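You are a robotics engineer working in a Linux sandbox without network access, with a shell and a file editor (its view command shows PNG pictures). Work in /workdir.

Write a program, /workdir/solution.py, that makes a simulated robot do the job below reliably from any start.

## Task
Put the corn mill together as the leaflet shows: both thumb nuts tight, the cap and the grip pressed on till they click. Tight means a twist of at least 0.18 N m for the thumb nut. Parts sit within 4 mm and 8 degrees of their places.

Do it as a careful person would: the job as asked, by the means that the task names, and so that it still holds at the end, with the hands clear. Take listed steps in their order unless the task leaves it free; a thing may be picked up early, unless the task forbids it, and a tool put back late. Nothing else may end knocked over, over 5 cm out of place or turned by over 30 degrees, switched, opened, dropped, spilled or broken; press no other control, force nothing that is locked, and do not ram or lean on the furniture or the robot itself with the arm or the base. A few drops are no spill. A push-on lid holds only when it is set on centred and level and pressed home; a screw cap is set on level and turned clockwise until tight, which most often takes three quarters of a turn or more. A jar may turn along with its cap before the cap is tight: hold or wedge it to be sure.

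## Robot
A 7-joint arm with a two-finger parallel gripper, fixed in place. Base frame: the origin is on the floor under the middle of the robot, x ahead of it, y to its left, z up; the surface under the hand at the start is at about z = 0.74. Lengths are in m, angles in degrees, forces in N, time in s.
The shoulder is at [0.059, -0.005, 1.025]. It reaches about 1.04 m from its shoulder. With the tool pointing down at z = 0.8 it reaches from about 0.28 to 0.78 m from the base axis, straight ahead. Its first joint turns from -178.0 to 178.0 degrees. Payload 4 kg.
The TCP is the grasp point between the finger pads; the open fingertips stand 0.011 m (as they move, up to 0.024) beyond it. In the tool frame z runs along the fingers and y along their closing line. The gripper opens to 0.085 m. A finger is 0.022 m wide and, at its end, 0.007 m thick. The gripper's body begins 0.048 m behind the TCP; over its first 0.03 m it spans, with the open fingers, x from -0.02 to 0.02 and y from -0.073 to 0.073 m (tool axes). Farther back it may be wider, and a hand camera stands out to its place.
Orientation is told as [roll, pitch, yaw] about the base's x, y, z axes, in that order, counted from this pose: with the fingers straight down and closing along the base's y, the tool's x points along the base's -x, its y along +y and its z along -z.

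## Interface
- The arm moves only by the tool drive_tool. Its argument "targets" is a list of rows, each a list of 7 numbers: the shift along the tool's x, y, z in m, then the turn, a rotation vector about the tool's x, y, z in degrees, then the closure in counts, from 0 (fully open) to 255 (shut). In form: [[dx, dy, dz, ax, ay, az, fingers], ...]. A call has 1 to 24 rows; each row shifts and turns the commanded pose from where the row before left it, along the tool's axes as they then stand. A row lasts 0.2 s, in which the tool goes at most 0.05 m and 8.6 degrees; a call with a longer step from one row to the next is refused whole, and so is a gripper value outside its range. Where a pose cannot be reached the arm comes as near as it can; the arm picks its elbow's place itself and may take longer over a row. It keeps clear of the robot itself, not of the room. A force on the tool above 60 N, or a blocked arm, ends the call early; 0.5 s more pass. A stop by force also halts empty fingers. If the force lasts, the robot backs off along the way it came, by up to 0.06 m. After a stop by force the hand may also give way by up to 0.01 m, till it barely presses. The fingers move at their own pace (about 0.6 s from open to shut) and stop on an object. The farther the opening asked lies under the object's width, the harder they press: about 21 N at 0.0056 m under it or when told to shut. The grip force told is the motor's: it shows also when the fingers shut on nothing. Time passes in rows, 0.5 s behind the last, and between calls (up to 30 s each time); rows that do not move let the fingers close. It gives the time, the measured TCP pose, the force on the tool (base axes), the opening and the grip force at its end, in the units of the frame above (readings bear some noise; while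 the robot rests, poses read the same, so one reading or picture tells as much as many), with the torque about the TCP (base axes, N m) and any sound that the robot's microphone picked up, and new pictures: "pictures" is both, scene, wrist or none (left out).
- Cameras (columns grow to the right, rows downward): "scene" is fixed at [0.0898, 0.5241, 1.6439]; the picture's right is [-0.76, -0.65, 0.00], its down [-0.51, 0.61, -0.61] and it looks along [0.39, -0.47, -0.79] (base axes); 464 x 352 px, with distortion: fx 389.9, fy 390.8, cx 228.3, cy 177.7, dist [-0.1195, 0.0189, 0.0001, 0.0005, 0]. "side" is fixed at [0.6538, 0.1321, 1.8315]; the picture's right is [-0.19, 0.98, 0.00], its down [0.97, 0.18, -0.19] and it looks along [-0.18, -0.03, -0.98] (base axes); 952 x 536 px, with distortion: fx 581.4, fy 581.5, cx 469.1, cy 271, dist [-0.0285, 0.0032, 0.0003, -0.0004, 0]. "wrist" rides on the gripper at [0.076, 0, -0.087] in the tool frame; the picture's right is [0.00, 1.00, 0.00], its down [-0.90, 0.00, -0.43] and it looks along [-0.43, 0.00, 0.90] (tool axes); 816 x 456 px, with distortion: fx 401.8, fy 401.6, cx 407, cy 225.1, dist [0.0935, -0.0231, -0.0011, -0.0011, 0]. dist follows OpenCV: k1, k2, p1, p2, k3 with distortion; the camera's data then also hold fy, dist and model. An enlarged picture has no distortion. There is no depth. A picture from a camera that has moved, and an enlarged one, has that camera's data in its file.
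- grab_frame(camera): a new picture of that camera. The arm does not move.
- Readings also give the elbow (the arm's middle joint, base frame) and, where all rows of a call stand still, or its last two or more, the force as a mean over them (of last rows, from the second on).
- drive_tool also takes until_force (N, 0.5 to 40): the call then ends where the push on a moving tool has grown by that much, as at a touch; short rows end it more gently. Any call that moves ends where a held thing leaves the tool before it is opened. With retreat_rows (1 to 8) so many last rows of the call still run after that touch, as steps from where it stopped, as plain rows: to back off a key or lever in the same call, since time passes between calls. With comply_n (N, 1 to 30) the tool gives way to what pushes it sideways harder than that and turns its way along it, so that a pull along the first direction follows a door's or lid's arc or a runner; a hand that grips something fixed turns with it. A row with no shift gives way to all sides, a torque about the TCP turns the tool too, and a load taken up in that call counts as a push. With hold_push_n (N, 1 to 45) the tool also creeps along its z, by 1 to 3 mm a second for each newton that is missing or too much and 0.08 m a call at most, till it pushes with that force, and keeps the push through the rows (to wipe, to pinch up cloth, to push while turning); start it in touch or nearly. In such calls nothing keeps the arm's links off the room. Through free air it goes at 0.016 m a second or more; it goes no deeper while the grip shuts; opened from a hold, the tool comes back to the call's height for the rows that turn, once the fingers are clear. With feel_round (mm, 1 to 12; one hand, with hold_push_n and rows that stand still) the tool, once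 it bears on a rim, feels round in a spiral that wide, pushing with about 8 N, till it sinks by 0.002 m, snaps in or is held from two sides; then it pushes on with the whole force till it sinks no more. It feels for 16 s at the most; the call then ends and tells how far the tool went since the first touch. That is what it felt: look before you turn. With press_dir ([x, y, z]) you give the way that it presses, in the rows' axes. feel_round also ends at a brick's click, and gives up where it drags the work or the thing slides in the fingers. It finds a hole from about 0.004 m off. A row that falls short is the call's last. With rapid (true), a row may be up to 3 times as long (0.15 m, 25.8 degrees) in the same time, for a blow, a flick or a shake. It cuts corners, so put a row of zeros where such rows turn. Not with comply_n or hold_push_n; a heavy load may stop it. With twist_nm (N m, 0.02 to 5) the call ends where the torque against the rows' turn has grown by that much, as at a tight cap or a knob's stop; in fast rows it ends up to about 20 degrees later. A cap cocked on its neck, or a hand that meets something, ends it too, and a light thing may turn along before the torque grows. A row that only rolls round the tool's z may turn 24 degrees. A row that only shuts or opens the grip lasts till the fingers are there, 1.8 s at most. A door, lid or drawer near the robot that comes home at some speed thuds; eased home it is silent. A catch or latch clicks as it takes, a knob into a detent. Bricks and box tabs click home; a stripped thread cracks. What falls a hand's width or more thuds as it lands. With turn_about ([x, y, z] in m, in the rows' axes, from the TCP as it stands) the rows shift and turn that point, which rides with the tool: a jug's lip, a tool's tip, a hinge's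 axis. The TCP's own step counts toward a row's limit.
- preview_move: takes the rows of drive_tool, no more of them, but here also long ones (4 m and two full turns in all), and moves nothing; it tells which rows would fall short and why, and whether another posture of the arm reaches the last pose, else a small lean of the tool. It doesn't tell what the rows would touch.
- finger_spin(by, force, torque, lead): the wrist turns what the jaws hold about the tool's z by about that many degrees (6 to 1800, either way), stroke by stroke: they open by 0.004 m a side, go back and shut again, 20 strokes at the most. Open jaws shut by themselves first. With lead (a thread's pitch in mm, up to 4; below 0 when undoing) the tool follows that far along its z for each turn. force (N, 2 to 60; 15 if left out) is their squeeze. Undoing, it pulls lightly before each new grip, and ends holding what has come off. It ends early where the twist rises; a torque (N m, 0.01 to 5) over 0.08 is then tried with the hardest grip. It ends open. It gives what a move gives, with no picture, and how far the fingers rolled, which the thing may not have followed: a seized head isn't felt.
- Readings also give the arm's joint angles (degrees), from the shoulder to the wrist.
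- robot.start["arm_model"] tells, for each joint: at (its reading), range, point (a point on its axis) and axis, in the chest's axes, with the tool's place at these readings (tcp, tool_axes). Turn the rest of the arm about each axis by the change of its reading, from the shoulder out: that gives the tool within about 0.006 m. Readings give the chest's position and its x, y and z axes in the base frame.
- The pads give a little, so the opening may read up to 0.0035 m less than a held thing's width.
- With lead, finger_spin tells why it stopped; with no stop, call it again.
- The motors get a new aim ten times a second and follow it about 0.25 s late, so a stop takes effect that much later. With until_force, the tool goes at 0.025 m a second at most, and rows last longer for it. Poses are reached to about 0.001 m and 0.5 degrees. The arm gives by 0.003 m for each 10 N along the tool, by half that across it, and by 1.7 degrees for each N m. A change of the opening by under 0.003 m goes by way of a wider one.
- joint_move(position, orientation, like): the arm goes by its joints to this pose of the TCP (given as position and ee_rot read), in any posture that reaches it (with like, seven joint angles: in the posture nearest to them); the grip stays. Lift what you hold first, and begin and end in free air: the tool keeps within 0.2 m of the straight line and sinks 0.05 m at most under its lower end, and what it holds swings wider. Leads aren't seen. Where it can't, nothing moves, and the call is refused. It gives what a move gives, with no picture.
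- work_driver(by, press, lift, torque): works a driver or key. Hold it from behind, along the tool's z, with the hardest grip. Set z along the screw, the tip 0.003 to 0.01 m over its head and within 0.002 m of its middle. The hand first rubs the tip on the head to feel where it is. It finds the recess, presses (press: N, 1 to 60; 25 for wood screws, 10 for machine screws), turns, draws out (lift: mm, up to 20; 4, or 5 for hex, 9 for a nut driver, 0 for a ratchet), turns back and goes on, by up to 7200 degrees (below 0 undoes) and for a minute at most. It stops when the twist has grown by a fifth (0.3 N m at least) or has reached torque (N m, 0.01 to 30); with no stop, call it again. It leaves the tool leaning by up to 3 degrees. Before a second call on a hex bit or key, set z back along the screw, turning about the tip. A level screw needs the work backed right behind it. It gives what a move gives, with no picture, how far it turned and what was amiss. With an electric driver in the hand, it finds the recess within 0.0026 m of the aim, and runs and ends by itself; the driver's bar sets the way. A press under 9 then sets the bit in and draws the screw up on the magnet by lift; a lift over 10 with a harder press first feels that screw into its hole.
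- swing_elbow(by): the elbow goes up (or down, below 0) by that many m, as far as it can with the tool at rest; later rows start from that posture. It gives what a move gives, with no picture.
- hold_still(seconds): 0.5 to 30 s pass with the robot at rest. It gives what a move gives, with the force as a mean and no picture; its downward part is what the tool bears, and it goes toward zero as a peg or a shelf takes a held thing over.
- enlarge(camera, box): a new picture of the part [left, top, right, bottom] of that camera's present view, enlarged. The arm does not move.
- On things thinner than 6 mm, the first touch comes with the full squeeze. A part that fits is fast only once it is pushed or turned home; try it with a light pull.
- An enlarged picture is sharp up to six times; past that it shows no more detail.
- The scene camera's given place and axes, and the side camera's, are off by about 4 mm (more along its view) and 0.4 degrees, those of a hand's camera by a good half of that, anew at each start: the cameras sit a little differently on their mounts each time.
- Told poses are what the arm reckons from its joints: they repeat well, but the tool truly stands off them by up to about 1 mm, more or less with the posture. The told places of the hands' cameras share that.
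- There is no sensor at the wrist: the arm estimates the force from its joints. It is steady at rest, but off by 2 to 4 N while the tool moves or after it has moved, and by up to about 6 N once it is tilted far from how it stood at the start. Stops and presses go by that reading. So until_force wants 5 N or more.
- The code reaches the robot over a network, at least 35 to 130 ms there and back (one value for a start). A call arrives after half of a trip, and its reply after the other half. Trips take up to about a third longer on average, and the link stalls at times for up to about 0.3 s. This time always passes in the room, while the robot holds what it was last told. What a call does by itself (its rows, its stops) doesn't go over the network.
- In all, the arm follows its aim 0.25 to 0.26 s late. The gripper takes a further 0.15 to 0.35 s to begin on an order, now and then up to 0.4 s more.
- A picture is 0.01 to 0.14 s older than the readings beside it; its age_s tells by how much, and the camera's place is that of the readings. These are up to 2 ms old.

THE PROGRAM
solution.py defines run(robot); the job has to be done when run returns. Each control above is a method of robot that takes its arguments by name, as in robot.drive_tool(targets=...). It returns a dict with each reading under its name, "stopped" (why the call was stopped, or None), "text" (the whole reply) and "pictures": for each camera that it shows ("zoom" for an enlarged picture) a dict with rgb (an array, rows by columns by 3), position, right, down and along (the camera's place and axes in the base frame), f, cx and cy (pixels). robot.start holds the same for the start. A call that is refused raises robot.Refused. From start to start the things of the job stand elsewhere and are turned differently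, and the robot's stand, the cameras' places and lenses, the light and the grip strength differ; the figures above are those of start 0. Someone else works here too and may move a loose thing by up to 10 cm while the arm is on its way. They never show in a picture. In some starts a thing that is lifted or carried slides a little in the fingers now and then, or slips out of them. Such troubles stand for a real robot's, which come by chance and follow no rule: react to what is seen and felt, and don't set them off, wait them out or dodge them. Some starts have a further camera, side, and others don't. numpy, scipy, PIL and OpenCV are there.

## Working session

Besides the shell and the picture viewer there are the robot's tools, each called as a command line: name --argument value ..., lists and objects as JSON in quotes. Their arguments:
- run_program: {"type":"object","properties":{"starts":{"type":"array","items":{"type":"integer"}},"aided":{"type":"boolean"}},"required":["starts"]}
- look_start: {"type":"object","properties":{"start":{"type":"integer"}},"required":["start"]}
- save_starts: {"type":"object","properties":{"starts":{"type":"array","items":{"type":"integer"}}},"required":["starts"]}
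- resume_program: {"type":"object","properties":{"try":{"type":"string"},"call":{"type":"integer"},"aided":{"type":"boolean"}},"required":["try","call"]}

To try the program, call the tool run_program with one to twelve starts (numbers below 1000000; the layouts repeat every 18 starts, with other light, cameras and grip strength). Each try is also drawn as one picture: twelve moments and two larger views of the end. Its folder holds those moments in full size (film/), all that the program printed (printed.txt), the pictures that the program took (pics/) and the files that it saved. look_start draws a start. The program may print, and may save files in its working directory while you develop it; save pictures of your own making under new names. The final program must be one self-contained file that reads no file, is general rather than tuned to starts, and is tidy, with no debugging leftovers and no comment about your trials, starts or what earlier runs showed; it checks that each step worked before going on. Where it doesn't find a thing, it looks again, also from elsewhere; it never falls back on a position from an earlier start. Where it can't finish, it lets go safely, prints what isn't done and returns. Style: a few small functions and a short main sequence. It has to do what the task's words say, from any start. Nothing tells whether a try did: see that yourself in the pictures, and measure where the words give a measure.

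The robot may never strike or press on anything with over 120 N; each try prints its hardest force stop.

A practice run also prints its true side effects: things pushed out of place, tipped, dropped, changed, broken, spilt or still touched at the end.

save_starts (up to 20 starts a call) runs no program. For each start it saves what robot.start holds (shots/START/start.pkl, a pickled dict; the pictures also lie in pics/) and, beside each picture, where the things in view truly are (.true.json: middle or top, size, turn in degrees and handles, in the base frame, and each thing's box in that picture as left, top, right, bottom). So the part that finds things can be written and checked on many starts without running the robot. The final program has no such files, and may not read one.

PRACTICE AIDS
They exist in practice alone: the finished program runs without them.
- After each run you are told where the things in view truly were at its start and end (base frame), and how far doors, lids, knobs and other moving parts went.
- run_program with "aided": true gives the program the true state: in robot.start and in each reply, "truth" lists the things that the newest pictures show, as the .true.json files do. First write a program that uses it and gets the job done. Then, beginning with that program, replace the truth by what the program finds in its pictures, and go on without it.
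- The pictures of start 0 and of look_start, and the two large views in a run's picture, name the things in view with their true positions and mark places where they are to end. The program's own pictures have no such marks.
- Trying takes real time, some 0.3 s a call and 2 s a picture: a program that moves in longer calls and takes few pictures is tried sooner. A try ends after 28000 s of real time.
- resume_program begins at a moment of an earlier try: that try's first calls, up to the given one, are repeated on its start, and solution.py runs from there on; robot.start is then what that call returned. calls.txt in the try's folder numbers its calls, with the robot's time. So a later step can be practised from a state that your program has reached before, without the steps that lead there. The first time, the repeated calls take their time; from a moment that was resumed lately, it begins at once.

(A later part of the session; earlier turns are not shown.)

```bash
cd /workdir && cat src/55_look.py src/60_handle.py
```

```text
# ---------------------------------------------------------------- finding things

FLAT = spread([4, 4, 0.2], [0.05, 0.05, 3])
FREE = spread([4, 4, 3], [7, 7, 4])

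# Rounds of pictures from above: azimuths, and the camera's distance from the shoulder and its height.
ROUNDS = [((35, 15, -5, -25, -45, -65), 0.49, 1.30), ((-75, -55, -35, -15, 5, 25, 45), 0.36, 1.27),
          ((40, 12, -16, -44, -72), 0.62, 1.20)]


def level_under(bench, points):
    level = np.full(len(points), TABLE)
    for board in bench.boards:
        if board.T is not None:
            over = (np.abs(apply(inverse(board.T), points)[:, :2]) < BOARD.high[:2] - MM).all(1)
            level[over] = TABLE + BOARD.high[2]
    return level


def levels_near(bench, spot, reach=0.012):
    return np.unique(level_under(bench, spot + reach * np.array([turn(Z, a) @ X for a in range(0, 360, 30)])))


def leanings(bench, thing, T):
    """The poses in which a thing near T may lean on the edge of a board."""
    found, middle = [], apply(T, thing.shape.middle)
    for side in (side for board in bench.boards if board.T is not None for side in board.alike(board.T)):
        out, along, _ = (apply(inverse(side) @ T, thing.shape.hull) - BOARD.high * X).T
        if out.min() < 8 * MM and out.max() > -4 * MM and np.abs(along).min() < BOARD.high[1]:
            for angle in (6, 15, 24) if thing.shape.radius > 0.04 else (15, 30, 45):
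                leaned = pose(middle, turn(side[:3, 1], angle)) @ shifted(T, -middle)
                points = apply(leaned, thing.shape.cloud)
                found.append(shifted(leaned, Z * (level_under(bench, points) - points[:, 2]).max()))
    return found


def refit(bench, thing, T, views):
    """Fits a thing near T to the three nearest of the views that show it: (pose, score)."""
    views = [v for v in views if v.shows(apply(T, thing.shape.hull[::5])).mean() > 0.4]
    views.sort(key=lambda v: np.linalg.norm(v.T[:3, 3] - T[:3, 3]))
    return fit(thing.shape, T, views[:3], FLAT, (4, 2, 1), bench.others(thing, *bench.boards)) if views else (T, 0)


def likeliest(bench, survey, thing):
    """The pose that the survey suggests for a thing, or None."""
    loose, found = thing in bench.parts, []
    taken = [(b.middle, 0.2) for b in bench.boards if b.T is not None and thing in bench.boards]
    for rest, level in itertools.product(range(len(thing.rests)), (0, BOARD.high[2]) if loose else (0,)):
        for score, T in survey.proposals(thing, rest, TABLE + level, 10):
            middle = apply(T, thing.shape.middle)
            if loose:
                score -= 0.1 * (rest > 0) + 2 * max(np.linalg.norm(middle - bench.mill.middle) - 0.5, 0)
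                score -= 0.15 * (np.abs(levels_near(bench, middle) - TABLE - level).min() > MM)
            if all(np.linalg.norm(spot - middle) > room for spot, room in taken + thing.misses):
                found.append((score, T))
    found.sort(key=lambda c: -c[0])
    best = (0.8 if loose else 1.0, None)
    for score, T in (c for c in found[:7] if c[0] > found[0][0] - 0.3):
        T, matched = refit(bench, thing, T, survey.views)
        best = max(best, (score + matched, T), key=lambda c: c[0])
    return best[1]


def locate(bench, views):
    """Gives a rough pose to each thing that has none; what is known hides its place from the rest."""
    survey, hiding = Survey(views), []
    order = sorted(bench.parts, key=lambda p: (p.T is None, p.name == "spindle", -p.shape.radius))
    for thing in [bench.leaflet, bench.mill, bench.napkin, *bench.boards, *order]:
        if thing.T is None:
            survey.cover(hiding)
            hiding = []
            if thing is bench.napkin:
                thing.shape, thing.T = survey.napkin()
            else:
                thing.T = likeliest(bench, survey, thing)
        if thing is bench.mill and thing.T is None:
            return
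        if thing.T is not None and thing not in bench.boards:
            hiding.append((thing.shape, thing.T))


def guesses(bench, thing, T, middle):
    """The poses in which a thing may lie that was seen from afar, turned about as in T, with its middle there."""
    if thing.shape.radius < 0.04:
        turns = [turn(Z, a) @ R for R in thing.rests for a in range(0, 360, 360 if abs(R[2, 2]) > 0.99 else 30)]
    else:
        turns = [T[:3, :3], turn(Z, 180) @ T[:3, :3]][:1 + (thing.period == 360)]
    flat = [thing.resting(R, middle, level) for level in levels_near(bench, middle) for R in turns]
    return flat + [T for start in flat[:1 + (thing.period == 360)] for T in leanings(bench, thing, start)]


def best_fit(bench, thing, starts, views):
    """The best of the fits from these poses: (pose, score). Things that float or sink into a board score less."""
    others = bench.others(thing, *bench.boards)

    def judged(start, reaches):
        T, matched = fit(thing.shape, start, views, FREE, reaches, others)
        gap = bench.gap(thing.shape, T, 0.02, [t for t in bench.standing() if t not in bench.boards])
        return T, matched - 40 * max(abs(gap) - 2 * MM, 0)

    rough = sorted((judged(T, (4, 2.5, 1.2)) for T in starts), key=lambda c: -c[1])
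    T, score = max((judged(T, (2, 1, 0.6, 0.4)) for T, _ in rough[:3]), key=lambda c: c[1])
    up = T[:3, :3] @ min((R[2] for R in thing.rests), key=lambda up: between(T[:3, :3] @ up, Z))
    if between(up, Z) < 4:
        middle, bottom = apply(T, thing.shape.middle), apply(T, thing.shape.hull)[:, 2].min()
        level = min(levels_near(bench, middle), key=lambda z: abs(z - bottom))
        flat, matched = fit(thing.shape, thing.resting(swing(up, Z) @ T[:3, :3], middle, level), views, FLAT,
                            (1.5, 0.7, 0.4), others)
        if matched > score - 0.04:
            return flat, matched
    return T, score


def look_at(bench, points, distance, wish, margin=0.025):
    """A picture of the points from that distance; wish gives the cost of the camera's orientation."""
    arm, middle, choices = bench.arm, (points.min(0) + points.max(0)) / 2, []
    for slant, azimuth in [(0, 0), *itertools.product((22, 42), range(0, 360, 30))]:
        for roll in range(0, 360, 30):
            R = turn(Z, azimuth) @ turn(Y, slant) @ turn(Z, roll) @ DOWN
            T = pose(middle - distance * R[:, 2], R) @ inverse(CAMERA)
            choices.append((bench.pose_cost(T) + angle_of(inverse(arm.aim) @ T) / 120 + wish(R), T))
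    for cost, T in sorted(choices, key=lambda c: c[0]):
        if cost < np.inf and bench.passes([T], 0.03, TABLE + 0.145):
            bench.travel(T)
            return bench.picture(points, margin)
    raise Trouble("no place to look from")


def two_looks(bench, points, distance=0.33):
    first = look_at(bench, points, distance, lambda R: abs(between(R[:, 2], -Z) - 22) / 50)
    return [first, look_at(bench, points, distance, lambda R: max(0, 40 - between(R[:, 2], first.T[:3, 2])) / 10)]


def inspect(bench, part):
    """Looks closely at a roughly found part; it may turn out to be its like, or nothing."""
    rough, middle, views = part.T, part.middle, two_looks(bench, apply(part.T, part.shape.hull))
    kinds = {p.shape: p for p in [*bench.loose(), part] if p is part or p.tint == part.tint == "brass" and not p.score}
    part.T = None
    (T, score), found = max(((best_fit(bench, p, guesses(bench, p, rough, middle), views), p) for p in kinds.values()),
                            key=lambda c: c[0][1])
    note(bench, f"inspect {part.name}: {found.name} {score:.2f} at {T[:3, 3].round(3)} tilt {tilt_of(T):.0f}")
    if score < (0.38 if found.name in ("spindle", "drawer") else 0.5):
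        part.misses.append((middle, 0.02))
    else:
        part.T, found.T, found.score = found.T, T, score
        bench.footing.append(T[:3, 3])


def openness(bench, T, views):
    """Above zero if the drawer's opening shows where it would with the mill at T, below zero if a wall does."""
    contrasts = []
    for view in views:
        reds = []
        for xs in ((-20, -10, 0, 10, 20), (-55, -45, -38, 38, 45, 55)):
            points = apply(T, np.array([(x, -60.5, z) for x in xs for z in range(18, 44, 4)]) * MM)
            seen = view.shows(points, [(BODY, T), *bench.others(bench.mill)])
            if seen.mean() > 0.4 and between(view.T[:3, 3] - points[0], -T[:3, 1]) < 78:
                reds.append(np.median(sample(view.rgb, view.project(points[seen])[0])[:, 0]) + 8.0)
        if len(reds) == 2:
            contrasts.append(np.log(reds[1] / reds[0]) - 0.3)
    return np.median(contrasts) if contrasts else 0


def inspect_mill(bench):
    """Finds the mill's exact pose and its front from three sides, and corrects the camera's mount on the way."""
    mill, views = bench.mill, []
    for way in ((0, -1, -1), (0, 0, -1), (0, 1, -1)):
        def wish(R):
            return between(R[:, 2], mill.T[:3, :3] @ way) / 15 + sum(
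                max(0, 80 - between(R[:, 0], v.T[:3, 0])) / 40 for v in views)
        views.append(look_at(bench, apply(mill.T, BODY.hull), 0.36, wish, 0.015))
    T, score = fit(BODY, mill.T, views, FLAT, (5, 3, 1.5, 0.7, 0.4), bench.others(mill), learn=True)
    fronts = [(openness(bench, side, views), side) for side in mill.alike(T)]
    note(bench, f"mill {score:.2f} at {T[:3, 3].round(4)} {heading(T[:3, 0]):.1f} {[round(f[0], 2) for f in fronts]}")
    if score < 0.4 or not (bench.parts[0].mounted or abs(fronts[0][0] - fronts[1][0]) > 0.1):
        raise Trouble("the mill does not show clearly")
    bench.shift_mill(T if bench.parts[0].mounted else max(fronts, key=lambda f: f[0])[1])
    mill.score = score


def overhead(bench, azimuth, distance, height):
    """The tool pose for a picture of the table from above."""
    R = turn(Z, azimuth) @ turn(Y, -7) @ turn(Z, 90) @ DOWN
    return pose(bench.arm.shoulder * [1, 1, 0] + turn(Z, azimuth) @ [distance, 0, height], R) @ inverse(CAMERA)


def forget_moved(bench, views):
    """Drops the poses of the things that the views do not show in their places."""
    for thing in bench.standing(bench.leaflet, bench.napkin, *(p for p in bench.parts if p.mounted)):
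        T, matched = refit(bench, thing, thing.T, views)
        if matched < 0.3 or np.linalg.norm(T[:3, 3] - thing.T[:3, 3]) > 5 * MM:
            note(bench, f"forgetting {thing.name} {matched:.2f}")
            thing.T = thing.score = None


def search(bench, wanted):
    """Looks over the table, round after round, till the mill and the wanted parts are found."""
    views, before = [], bench.mill.T
    for part in bench.parts:
        part.misses = []
    for azimuths, distance, height in ROUNDS:
        for azimuth in azimuths:
            bench.travel(overhead(bench, azimuth, distance, height))
            views.append(bench.picture())
        if len(views) == len(azimuths):
            forget_moved(bench, views)
        for _ in range(2):
            locate(bench, views)
            if bench.mill.T is None:
                break
            if not bench.mill.score:
                if before is not None:
                    now, bench.mill.T = bench.mill.T, before
                    bench.shift_mill(min(bench.mill.alike(now), key=lambda T: angle_of(inverse(before) @ T)))
                inspect_mill(bench)
            while rough := [p for p in bench.loose() if p.T is not None and not p.score]:
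                inspect(bench, min(rough, key=lambda p: np.linalg.norm(p.middle - bench.arm.aim[:3, 3])))
            if all(part.score for part in wanted):
                return
    missing = [t.name for t in (bench.mill, *wanted) if not t.score]
    if not bench.mill.score or not wanted[0].score:
        raise Trouble(f"not found: {', '.join(missing)}")


def calibrate(bench):
    """Lifts the hand over the table, and corrects the camera's mount by how it sees the finger pads."""
    arm = bench.arm
    arm.opening = OPEN
    arm.move(bench.raised(arm.aim, 1.12))
    arm.unwind(overhead(bench, ROUNDS[0][0][0], *ROUNDS[0][1:]))
    view = bench.picture()
    view.covers = []
    fit(pads(arm.width), view.tool, [view], spread(0.01, 0.01), (4, 3, 2, 1, 0.5, 0.4), learn=True)


# ---------------------------------------------------------------- taking and putting

def forget(thing):
    thing.T, thing.score, thing.mounted = None, None, False


def pick_up(bench, part, plan):
    """Takes a part as planned, after a last look at it. Returns the plan's goal."""
    arm, (cost, grasp, part.T, spare, goal) = bench.arm, plan
    arm.opening = min(grasp.width + 2 * spare, OPEN)
    bench.travel(bench.raised(backed(part.T @ grasp.T, 0.06), 0))
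    view = bench.picture(apply(part.T, part.shape.hull), 0.02)
    T, matched = fit(part.shape, part.T, [view], spread([3, 3, 0.3], [0.3, 0.3, 3]), others=bench.others(part))
    note(bench, f"pick {part.name} cost {cost:.1f} lean {grasp.lean} seen {matched:.2f}/{part.score:.2f} {((T - part.T)[:3, 3] / MM).round(1)}")
    if matched < 0.55 * part.score:
        forget(part)
        raise Trouble(f"the {part.name} is not where it was")
    part.T, tool = T, T @ grasp.T
    for T in (backed(tool, 0.022), tool):
        if arm.feel(T, 8, 5 * MM) and np.linalg.norm(arm.pose[:3, 3] - tool[:3, 3]) > 2.5 * MM:
            forget(part)
            raise Trouble(f"the fingers met something on their way to the {part.name}")
        arm.settle(T, within=0.5 * MM)
    arm.fingers(0)
    if not -4 < arm.width - grasp.width < 2.5 or arm.width < 1:
        forget(part)
        raise Trouble(f"the fingers did not shut on the {part.name} as they should {arm.width:.1f}")
    bench.held, bench.hold, bench.grasp = part, inverse(grasp.T), grasp
    arm.move(shifted(arm.aim, 0.02 * Z), 0.01)
    return goal


def check_hold(bench, view):
    """Finds how the part lies in the fingers, also if it has slid or turned in them."""
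    part, pinch = bench.held, view.tool @ pose((fingertip(bench.arm.width) - 6) * MM * Z)

    def tried(slip, loose, reaches):
        start = pinch @ slip @ inverse(pinch) @ view.tool @ bench.hold
        return fit(part.shape, start, [view], loose, reaches, bench.others(), view.tool[:3, :3])

    T, matched = tried(np.eye(4), spread([1.2, 0.3, 0.7], [0.7, 2, 0.7]), (2, 1, 0.5, 0.3))
    first = matched
    if matched < 0.85 * part.score:
        slips = [pose([x * MM, 0, z * MM], turn(Y, a)) for x in (-4, 0, 4) for z in (-2, 3, 8) for a in (-20, -8, 0, 8, 20)]
        slid, better = max((tried(slip, spread([3, 0.4, 3], [1.5, 6, 1.5]), (3, 1.5, 0.7, 0.4)) for slip in slips),
                           key=lambda c: c[1])
        if better > matched + 0.05:
            T, matched = slid, better
    change = inverse(view.tool) @ T @ inverse(bench.hold)
    note(bench, f" hold {first:.2f} {matched:.2f} {(change[:3, 3] / MM).round(1)} {np.degrees(rotvec(change[:3, :3])).round(1)}")
    if matched < 0.3:
        raise Trouble(f"the {part.name} does not show clearly in the fingers")
    bench.hold = inverse(view.tool) @ T


def hover(bench, goal, entry, base=None):
    """Holds the part clear of its goal and looks at both. Returns the goal as the base's place in the picture has it."""
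    part = bench.held
    bench.travel(shifted(goal, entry + HOVER * Z) @ inverse(bench.hold))
    view = bench.picture(np.vstack([apply(T, part.shape.hull) for T in (bench.arm.pose @ bench.hold, goal)]), 0.025)
    check_hold(bench, view)
    if base:
        view.covers.append((part.shape, view.tool @ bench.hold))
        loose = spread([1.2, 1.2, 0.2], [0.05, 0.05, 0.3 if base is bench.mill else 3])
        T, matched = fit(base.shape, base.T, [view], loose, (2, 1, 0.5, 0.3), bench.others(base))
        note(bench, f" base {matched:.2f} {((T - base.T)[:3, 3] / MM).round(1)}")
        if matched > 0.35:
            return T @ inverse(base.T) @ goal
    return goal


def lower(bench, goal, heights):
    """Lowers the held part till it rests, taking aim anew over each height. Returns how far over the goal that is."""
    arm, tool = bench.arm, goal @ inverse(bench.hold)
    for height in heights:
        if arm.feel(shifted(tool, (height + 4 * MM) * Z), step=5 * MM):
            break
        arm.settle(shifted(tool, (height + 4 * MM) * Z), bench.hold[:3, 3])
    else:
        if not arm.feel(shifted(tool, -7 * MM * Z)):
            return -np.inf
    note(bench, f" down {(((arm.pose @ bench.hold) - goal)[:3, 3] / MM).round(1)}")
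    return (arm.pose @ bench.hold)[2, 3] - goal[2, 3]


def let_go(bench):
    arm, part = bench.arm, bench.held
    part.T, bench.held = arm.pose @ bench.hold, None
    arm.fingers(min(bench.grasp.width + 6, OPEN))
    arm.feel(backed(arm.aim, 0.02), 12, 5 * MM)
    arm.move(bench.raised(backed(arm.aim, 0.045), 0), 0.02)


def put_down(bench, goal):
    """Stands the held part on the table at the goal, and looks how it came to rest."""
    part = bench.held
    hover(bench, goal, 0 * Z)
    if abs(lower(bench, goal, [0.002])) > 8 * MM:
        raise Trouble(f"the {part.name} found no level place")
    let_go(bench)
    view = bench.picture(apply(goal, part.shape.hull), 0.02)
    part.T, matched = fit(part.shape, goal, [view], FLAT, others=bench.others(part))
    note(bench, f" put {matched:.2f} {((part.T - goal)[:3, 3] / MM).round(1)}")
    if matched < 0.8 * part.score:
        part.score = None
        inspect(bench, part)


def free_places(bench, part, zones):
    """Upright poses for a part on a few clear and level spots in easy reach, outside the zones."""
    radius = np.linalg.norm((part.shape.hull - part.shape.middle)[:, :2], axis=1).max()
    known = np.vstack([apply(t.T, t.shape.hull) for t in bench.standing()] + bench.footing)
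    table, spots = cv2.convexHull(np.float32(known[:, :2])), []
    grid = [bench.arm.shoulder * [1, 1, 0] + turn(Z, azimuth) @ [distance, 0, TABLE]
            for distance in np.arange(0.34, 0.63, 0.02) for azimuth in range(-85, 60, 3)]
    grid = [spot for spot in grid if cv2.pointPolygonTest(table, tuple(spot[:2]), True) > -0.02
            and len(levels_near(bench, spot, radius + 0.012)) == 1]

    def cost(spot):
        pillar = pose(spot)
        room = min([bench.gap(PILLAR, pillar, radius + 0.07, [part, *bench.boards], False)] +
                   [0.03 + zone.gap_to(apply(inverse(T) @ pillar, PILLAR.cloud), 1) for zone, T in zones]) - radius
        reach = np.linalg.norm((spot - bench.arm.shoulder)[:2])
        return np.inf if room < 0.03 else 2 * abs(reach - 0.48) + 0.4 * np.linalg.norm(spot - part.middle) - 6 * room

    for price, spot in sorted(((cost(spot), spot) for spot in grid), key=lambda c: c[0]):
        if price < np.inf and len(spots) < 4 and all(np.linalg.norm(spot - other) > 0.07 for other in spots):
            spots.append(spot)
    return [part.resting(turn(Z, yaw), spot, levels_near(bench, spot)[0]) for spot in spots for yaw in range(0, 360, 30)]


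def set_aside(bench, part, zones=()):
    """Stands a part upright on a free place; a neighbour that leaves the hand no room goes first."""
    zones = [*zones, *drawer_way(bench, bench.mill.T)]
    for neighbour in sorted(bench.loose(), key=lambda p: np.inf if p.T is None else np.linalg.norm(p.middle - part.middle))[:4]:
        plan = neighbour.score and bench.plan(neighbour, free_places(bench, neighbour, zones), 0 * Z, 90)
        if plan:
            return put_down(bench, pick_up(bench, neighbour, plan))
    raise Trouble(f"no way to take hold of the {part.name}")


def fetch(bench, part, goals, entry):
    """Takes a part so that it can go to one of the goals, by way of a free place if it lies badly. Returns that goal."""
    for dearest in (6, 12, 12, 12):
        if not part.score:
            search(bench, [part])
        plan = bench.plan(part, goals, entry, part.lean)
        if plan and plan[0] < dearest:
            return pick_up(bench, part, plan)
        set_aside(bench, part)
    raise Trouble(f"no grasp takes the {part.name} to its place")


def recover(bench):
    """Gets the hand empty and clear of everything after a trouble."""
    arm, part = bench.arm, bench.held
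    if part and arm.width > max(bench.grasp.width - 4, 1) and arm.reading["grip_force"] > 8:
        arm.move(bench.raised(arm.aim, arm.aim[2, 3] + 0.04), 0.01)
        places = free_places(bench, part, drawer_way(bench, bench.mill.T))
        goal = bench.best_place(part, bench.grasp, places, 0 * Z)[1]
        put_down(bench, part.T if goal is None else goal)
    else:
        if part:
            forget(part)
        bench.held = None
        arm.fingers(min(max(arm.width + 6, arm.opening), OPEN))
        arm.feel(backed(arm.aim, 0.02), 12, 5 * MM)
    arm.move(bench.raised(arm.aim, 1.06))
```

```bash
cd /workdir && cat src/70_steps.py src/80_main.py; cat my/dry.py my/build.sh
```

```text
# ---------------------------------------------------------------- the steps of the leaflet

DRAWER_WAY = Shape([Box(-35, 35, -200, -75, 12.5, 90), Box(-60, 60, -180, -75, 15, 90), Box(-85, 85, -215, -75, 58, 200)])
DRAWER_OUT, DRAWER_RUN = 0.04, 0.065


def drawer_way(bench, T):
    """The room that the drawer and the hand still need in front of the mill at T."""
    return [] if bench.parts[0].mounted else [(DRAWER_WAY, T)]


def upright(T, point, yaw):
    """The pose of the tool pointing down at a point (mm) of the frame T."""
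    return T @ pose(np.array(point) * MM, turn(Z, yaw) @ DOWN)


def in_the_way(things, zones, margin):
    return [t for t in things if t.T is not None
            and any(zone.gap_to(apply(inverse(T) @ t.T, t.shape.cloud), margin) < margin for zone, T in zones)]


def workable(bench, T, strain):
    """Whether the hand reaches all places of the mill at T with this little strain, and the drawer has its way."""
    tops = [[bench.arm.strain(upright(T, (x, 0, z), yaw)) for yaw in range(0, 360, 45)]
            for x, z in ((-POST, 215), (POST, 215), (CRANK_ARM, 260))]
    front = [[max(bench.arm.strain(upright(T, (0, y, 60), yaw)) for y in (-165, -96)) for yaw in (90, -90)]]
    return all(min(strains) < strain for strains in tops + front * len(drawer_way(bench, T))) \
        and not in_the_way([bench.leaflet, bench.napkin], drawer_way(bench, T), (0.8 - strain) * 0.03 + 0.002)


def tow_track(bench):
    """The poses along the shortest straight and free way to a handy place for the mill; none if it needs none."""
    start, parts = bench.mill.T, bench.standing(*bench.scenery)
    if workable(bench, start, 0.75):
        return []
    inward, tracks = heading(bench.arm.shoulder - start[:3, 3]), []
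    for side in sorted(range(-75, 76, 5), key=abs):
        track = []
        for length in np.arange(0.01, 0.17, 0.01):
            track.append(shifted(start, turn(Z, inward + side) @ X * length))
            if bench.gap(BODY, track[-1], 0.01, parts, False) < min(0.008, 0.1 * length):
                break
            if workable(bench, track[-1], 0.4):
                tracks.append(track)
                break
    return min(tracks, key=len, default=[])


def tow(bench, shift):
    """Draws the mill along by shut fingers in its seat."""
    arm = bench.arm
    T = min((upright(bench.mill.T, (0, 0, 85 + fingertip(0)), yaw) for yaw in (0, 180)),
            key=lambda T: bench.pose_cost(T) + bench.pose_cost(shifted(T, shift)))
    arm.opening = 0
    bench.travel(bench.raised(backed(T, 0.1), 0))
    bench.mill.score = None
    if not arm.feel(T, 8, 5 * MM) or arm.pose[2, 3] < T[2, 3] + 3 * MM:
        arm.feel(shifted(T, shift + 0.02 * unit(shift)), 35, 4 * MM)
        bench.shift_mill(shifted(bench.mill.T, (arm.pose[:3, 3] - T[:3, 3]) * [1, 1, 0] - 0.02 * unit(shift)))
        arm.move(shifted(arm.aim, -0.012 * unit(shift)), 0.01)
    arm.move(bench.raised(backed(arm.aim, 0.11), 0), 0.02)
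    inspect_mill(bench)


def make_room(bench):
    """Brings the mill within reach, and clears the drawer's way."""
    for _ in range(12):
        track = tow_track(bench)
        swept = [(BODY, T) for T in track]
        zones = drawer_way(bench, (track or [bench.mill.T])[-1])
        blocking = in_the_way(bench.loose(), swept, 0.012) + in_the_way(bench.loose()[1:], zones, 0.003)
        note(bench, f"room: tow {len(track)} blocking {[p.name for p in blocking]}")
        if blocking:
            set_aside(bench, blocking[0], swept + zones)
        elif track:
            tow(bench, track[-1][:3, 3] - bench.mill.T[:3, 3])
        else:
            return
    raise Trouble("the drawer's way stays blocked")


def confirm(bench, part, home):
    """Checks by a picture that a part sits in its place, and counts it as mounted only then."""
    points, others = apply(home, part.shape.hull), bench.others(part)
    T, matched = fit(part.shape, home, [bench.picture(points, 0.02)], spread([1.5, 1.5, 0.3], [0.3, 0.3, 2]),
                     (2, 1, 0.5, 0.3), others)
    note(bench, f" confirm {matched:.2f} {((inverse(home) @ T)[:3, 3] / MM).round(1)} {angle_of(inverse(home) @ T):.1f}")
    if matched < 0.6 * part.score or np.linalg.norm(T[:3, 3] - home[:3, 3]) > 2.5 * MM:
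        views = two_looks(bench, points, 0.27)
        starts = [shifted(home, height * MM * Z) for height in (0, 5, 10, 17, 25)]
        T, matched = max((fit(part.shape, T, views, FREE, (4, 2, 1, 0.5), others) for T in starts), key=lambda c: c[1])
        note(bench, f" again {matched:.2f} {((inverse(home) @ T)[:3, 3] / MM).round(1)} {angle_of(inverse(home) @ T):.1f}")
        if matched < 0.5 * part.score:
            forget(part)
            raise Trouble(f"the {part.name} does not show in its place")
    part.T = T
    if np.linalg.norm(T[:3, 3] - home[:3, 3]) > 3.5 * MM or angle_of(inverse(home) @ T) > 6:
        raise Trouble(f"the {part.name} is not quite in its place")
    part.mounted = True


def seat(bench, part, base, home, short=4.5 * MM):
    """Fetches a part and lowers it to its home on the base, or at most short over it. Returns where that home is."""
    goal = fetch(bench, part, part.alike(home), part.entry[0] * Z)
    for _ in range(4):
        aim = hover(bench, goal, part.entry[0] * Z, base)
        height = lower(bench, aim, part.entry)
        if abs(height) < short:
            return aim
        bench.arm.move(shifted(bench.arm.aim, (part.entry[0] + 0.012 - max(height, -0.007)) * Z), 0.01)
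    bench.mill.score = None
    raise Trouble(f"the {part.name} does not go down into its place")


def set_on(bench, part):
    home = seat(bench, part, bench.mill, bench.mill.T @ part.home)
    let_go(bench)
    confirm(bench, part, home)


def slide_in(bench, drawer):
    """Carries the drawer into the mouth of its opening, and lets go of it there."""
    arm = bench.arm
    make_room(bench)
    out = -bench.mill.T[:3, 1]
    goal = fetch(bench, drawer, [shifted(bench.mill.T @ drawer.home, DRAWER_OUT * out + 2 * MM * Z)], DRAWER_RUN * out)
    tool = hover(bench, goal, DRAWER_RUN * out) @ inverse(bench.hold)
    before = shifted(tool, DRAWER_RUN * out)
    if not arm.feel(before, step=4 * MM):
        arm.settle(before, np.array(apply(bench.hold, DRAWER.high * Y)))
        arm.feel(shifted(arm.aim, -DRAWER_RUN * out), step=4 * MM)
    note(bench, f" in {((inverse(goal) @ arm.pose @ bench.hold)[:3, 3] / MM).round(1)}")
    if np.linalg.norm(arm.pose[:3, 3] - tool[:3, 3]) > 0.012:
        arm.move(shifted(before, 2 * MM * Z), 0.01)
        bench.mill.score = None
        raise Trouble("the drawer does not go into its opening")
    let_go(bench)
    drawer.mounted = True


def fit_drawer(bench, drawer):
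    arm = bench.arm
    if not drawer.mounted:
        slide_in(bench, drawer)
    start, end = min(([upright(bench.mill.T, (0, y, 46), yaw) for y in (-158, -90)] for yaw in (90, -90)),
                     key=lambda poses: sum(map(bench.pose_cost, poses)))
    arm.opening = 0
    bench.travel(bench.raised(backed(start, 0.06), 0))
    pushed = not arm.feel(start, 8, 5 * MM) and arm.feel(end, 8, 3 * MM)
    reached = (inverse(bench.mill.T) @ arm.pose)[1, 3] / MM
    note(bench, f" pushed {reached:.1f}")
    arm.move(blend(arm.aim, start, 0.2), 0.01)
    arm.move(bench.raised(backed(arm.aim, 0.09), 0), 0.02)
    if not pushed or abs(reached + 96.5) > 3:
        raise Trouble("the drawer is not pushed home")
    drawer.T = bench.mill.T @ drawer.home


def spin(bench, by, torque):
    """Turns the nut between the fingers on. Returns whether the twist has reached the torque."""
    stopped = bench.arm.call("finger_spin", by=by, force=15, torque=torque, lead=1) or ""
    bench.arm.aim, bench.arm.opening = bench.arm.pose, 42
    note(bench, f" spin {bench.arm.reading.get('fingers rolled')} {stopped}")
    if stopped and "twist" not in stopped:
        raise Trouble(f"the nut does not turn on: {stopped}")
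    return bool(stopped)


def fit_nut(bench, nut):
    arm = bench.arm
    if not nut.mounted:
        nut.T = seat(bench, nut, bench.mill, bench.mill.T @ nut.home, 7.8 * MM)
        bench.held, nut.mounted = None, True
        spin(bench, 360, 0.2)
    else:
        arm.opening = 42
        T = min((upright(nut.T, (0, 0, 70), yaw) for yaw in range(0, 360, 30)), key=bench.pose_cost)
        bench.travel(T)
    for _ in range(8):
        T = pose(apply(nut.T, (4 + fingertip(28)) * MM * Z), swing(arm.aim[:3, 2], -Z) @ arm.aim[:3, :3])
        arm.feel(T, 10, 4 * MM)
        arm.settle(T, within=0.5 * MM)
        if tight := spin(bench, 720, 0.2):
            spin(bench, 60, 0.33)
            break
    arm.move(bench.raised(backed(arm.aim, 0.065), 0), 0.02)
    arm.unroll()
    if not tight:
        raise Trouble("the nut does not get tight")
    confirm(bench, nut, nut.T)


def square_spindle(bench):
    """Turns the spindle's square in line with the bar, by pinching it."""
    arm = bench.arm
    T = min((upright(bench.mill.T, (0, 0, 184 + fingertip(8)), yaw) for yaw in range(0, 360, 90)),
            key=lambda T: sum(bench.pose_cost(T @ pose(R=turn(Z, a))) for a in (0, 30)))
    arm.opening = 24
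    bench.travel(bench.raised(backed(T, 0.04), 0))
    if not arm.feel(T, 8, 5 * MM):
        for _ in range(4):
            arm.settle(T)
            arm.fingers(0)
            note(bench, f" pinch {arm.width:.1f}")
            square = arm.width < 8.2
            arm.move(arm.aim @ pose(R=turn(Z, 0 if square else 27)))
            arm.fingers(24)
            arm.move(T)
            if square:
                return arm.move(bench.raised(backed(T, 0.04), 0), 0.02)
    raise Trouble("the spindle's square does not turn in line")


def fit_crank(bench, crank):
    square_spindle(bench)
    set_on(bench, crank)


def press_on(bench, part):
    """Sets the cap or the grip on its pin, and presses till it clicks."""
    arm, crank = bench.arm, bench.parts[7]
    arm.heard = ""
    if not part.mounted:
        part.T = seat(bench, part, crank, crank.T @ inverse(crank.home) @ part.home, 5 * MM)
        home = part.T
        for force in (9, 14, 20):
            if "snap" not in arm.heard:
                arm.feel(shifted(arm.aim, -0.012 * Z), force, MM)
                note(bench, f" press {force} {(((arm.pose @ bench.hold) - home)[:3, 3] / MM).round(1)} {arm.heard}")
        let_go(bench)
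        confirm(bench, part, home)
    if "snap" not in arm.heard:
        top = part.shape.high[2] / MM + fingertip(0)
        T = min((upright(part.T, (0, 0, top), yaw) for yaw in range(0, 360, 30)), key=bench.pose_cost)
        arm.opening = 0
        bench.travel(bench.raised(backed(T, 0.02), 0))
        arm.feel(backed(T, -0.015), 30, MM)
        arm.move(bench.raised(backed(T, 0.05), 0), 0.02)
    if "snap" not in arm.heard:
        raise Trouble(f"the {part.name} has not clicked")


STEPS = {"drawer": fit_drawer, "nut": fit_nut, "crank": fit_crank, "cap": press_on, "grip": press_on}


# ---------------------------------------------------------------- the job

def note(bench, text):
    print(f"[{bench.arm.reading['t']:.0f}] {text}")


def clear_hand(bench):
    """Recovers from a trouble; if the held part finds no place, it is lowered till it rests and let go."""
    for last in (False, False, True):
        try:
            if last and bench.held:
                bench.arm.feel(shifted(bench.arm.aim, -0.3 * Z), step=5 * MM)
                part = bench.held
                let_go(bench)
                forget(part)
            return recover(bench)
        except Trouble as trouble:
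            note(bench, f"TROUBLE in recovery: {trouble}")


def insist(bench, part):
    """Puts one part in its place, looking anew after each trouble. Returns whether that worked."""
    for _ in range(6):
        try:
            if not (bench.mill.score and part.score):
                search(bench, bench.loose() if not bench.footing else [part])
            STEPS.get(part.name, set_on)(bench, part)
            return True
        except Trouble as trouble:
            note(bench, f"TROUBLE {trouble}")
            clear_hand(bench)
    return False


def run(robot):
    bench = Bench(robot)
    calibrate(bench)
    for index, part in enumerate(bench.parts):
        if not insist(bench, part):
            print("Not done:", ", ".join(p.name for p in bench.parts[index:]))
            break
    else:
        print("The mill is put together.")
    clear_hand(bench)
# kinematic dry run of the planning with the close-look poses of the dataset
import sys; args=sys.argv[1:]; __name__='x'
exec(open('/workdir/my/d3.py').read())
def note(b,t): 
    if t.startswith('room'): b.log.append(t[6:])
class FA(Arm):
    pose=property(lambda s:s.aim); width=property(lambda s:s.w)
    def drive(s,path,**o):
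        s.aim=path[-1]; return False
    def follow(s,path,**o):
        for T in path:
            if s.strain(T)>1.2: s.b.log.append('STRAIN %.2f'%s.strain(T)); break
        s.aim=path[-1]
def pick_up(b,p,plan):
    c,g,p.T,spare,goal=plan; b.arm.opening=b.arm.w=min(g.width+2*spare,OPEN)
    b.travel(b.raised(backed(p.T@g.T,.06),0)); b.arm.aim=shifted(p.T@g.T,.02*Z); b.arm.w=g.width
    b.held,b.hold,b.grasp=p,inverse(g.T),g
    b.log.append(f'{p.name}({c:.1f}'+(f',L{g.lean}' if g.lean else '')+(f',t{between((p.T@g.T)[:3,2],-Z):.0f}>{between((goal@g.T)[:3,2],-Z):.0f}' if g.lean or tilt_of(p.T)>2 else '')+')'); return goal
def place(b,goal,entry):
    p=b.held; b.travel(shifted(goal,entry+HOVER*Z)@inverse(b.hold)); p.T=goal; b.arm.aim=b.raised(backed(goal@b.grasp.T,.065),0); b.held=None
def put_down(b,goal): b.log[-1]+='*'; place(b,goal,0*Z)
def tow(b,shift): b.shift_mill(shifted(b.mill.T,shift)); b.log.append(f'TOW{(shift[:2]*100).round()}')
def exact(s):
    b,views=coarse(s); f=f'/workdir/my/exact_{s}.pkl'
    if not os.path.exists(f):
        t=[t for t in b.truth if t['name']=='mill body'][0]
        b.mill.T=min(b.mill.alike(b.mill.T),key=lambda T:abs(wrap(heading(T[:3,0])-t['yaw'])))
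        sv=Survey(views['survey']); sv.cover([(LEAFLET,b.leaflet.T)]); sh,T=sv.napkin()
        nuts=[t for t in b.truth if t['name']=='thumb nut']
        for p in b.parts:
            if p.name=='nut': p.T=p.resting(np.eye(3),np.array(nuts.pop()['centre']),TABLE)
        for p in b.parts:
            vs=[v for v in views.get(p.name,[]) if v.shows(p.middle[None])[0] and np.linalg.norm(v.project(p.middle)[0]-v.centre)<200]
            p.T=best_fit(b,p,guesses(b,p,p.T,p.middle),vs)[0]
        pickle.dump(([t.T for t in [b.mill,*b.parts]],[(x.low,x.high) for x in sh.solids],T),open(f,'wb'))
    Ts,boxes,b.napkin.T=pickle.load(open(f,'rb')); b.napkin.shape=Shape([Box(*(np.c_[l,h].ravel()/MM)) for l,h in boxes])
    for t,T in zip([b.mill,*b.parts],Ts): t.T=T; t.score=1; b.footing.append(T[:3,3])
    a=b.arm; T=a.pose; a.__class__=FA; a.aim=overhead(b,0,.49,1.2); a.w=85; a.b=b; b.log=[]
    return b
for s in map(int,args):
    b=exact(s); t0=time.process_time()
    try:
        make_room(b); out=-b.mill.T[:3,1]
        for p in b.parts:
            if p.name=='drawer': goals,e=[shifted(b.mill.T@p.home,DRAWER_OUT*out+2*MM*Z)],DRAWER_RUN*out
            else: goals,e=p.alike(b.mill.T@p.home),p.entry[0]*Z
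            g=fetch(b,p,goals,e); place(b,g,e); p.mounted=True
            if p.name=='drawer': p.T=b.mill.T@p.home
    except Trouble as e: b.log.append('TROUBLE '+str(e))
    print(s%18,' '.join(b.log),f'{time.process_time()-t0:.0f}s',flush=True)
#!/bin/bash
# build.sh extra files...
cd /workdir; cat src/[0-8]*.py "$@" > solution.py; python3 -m py_compile solution.py
```

```bash
cd /workdir && my/build.sh && echo built && wc -l solution.py
```

```text
built
1661 solution.py
```

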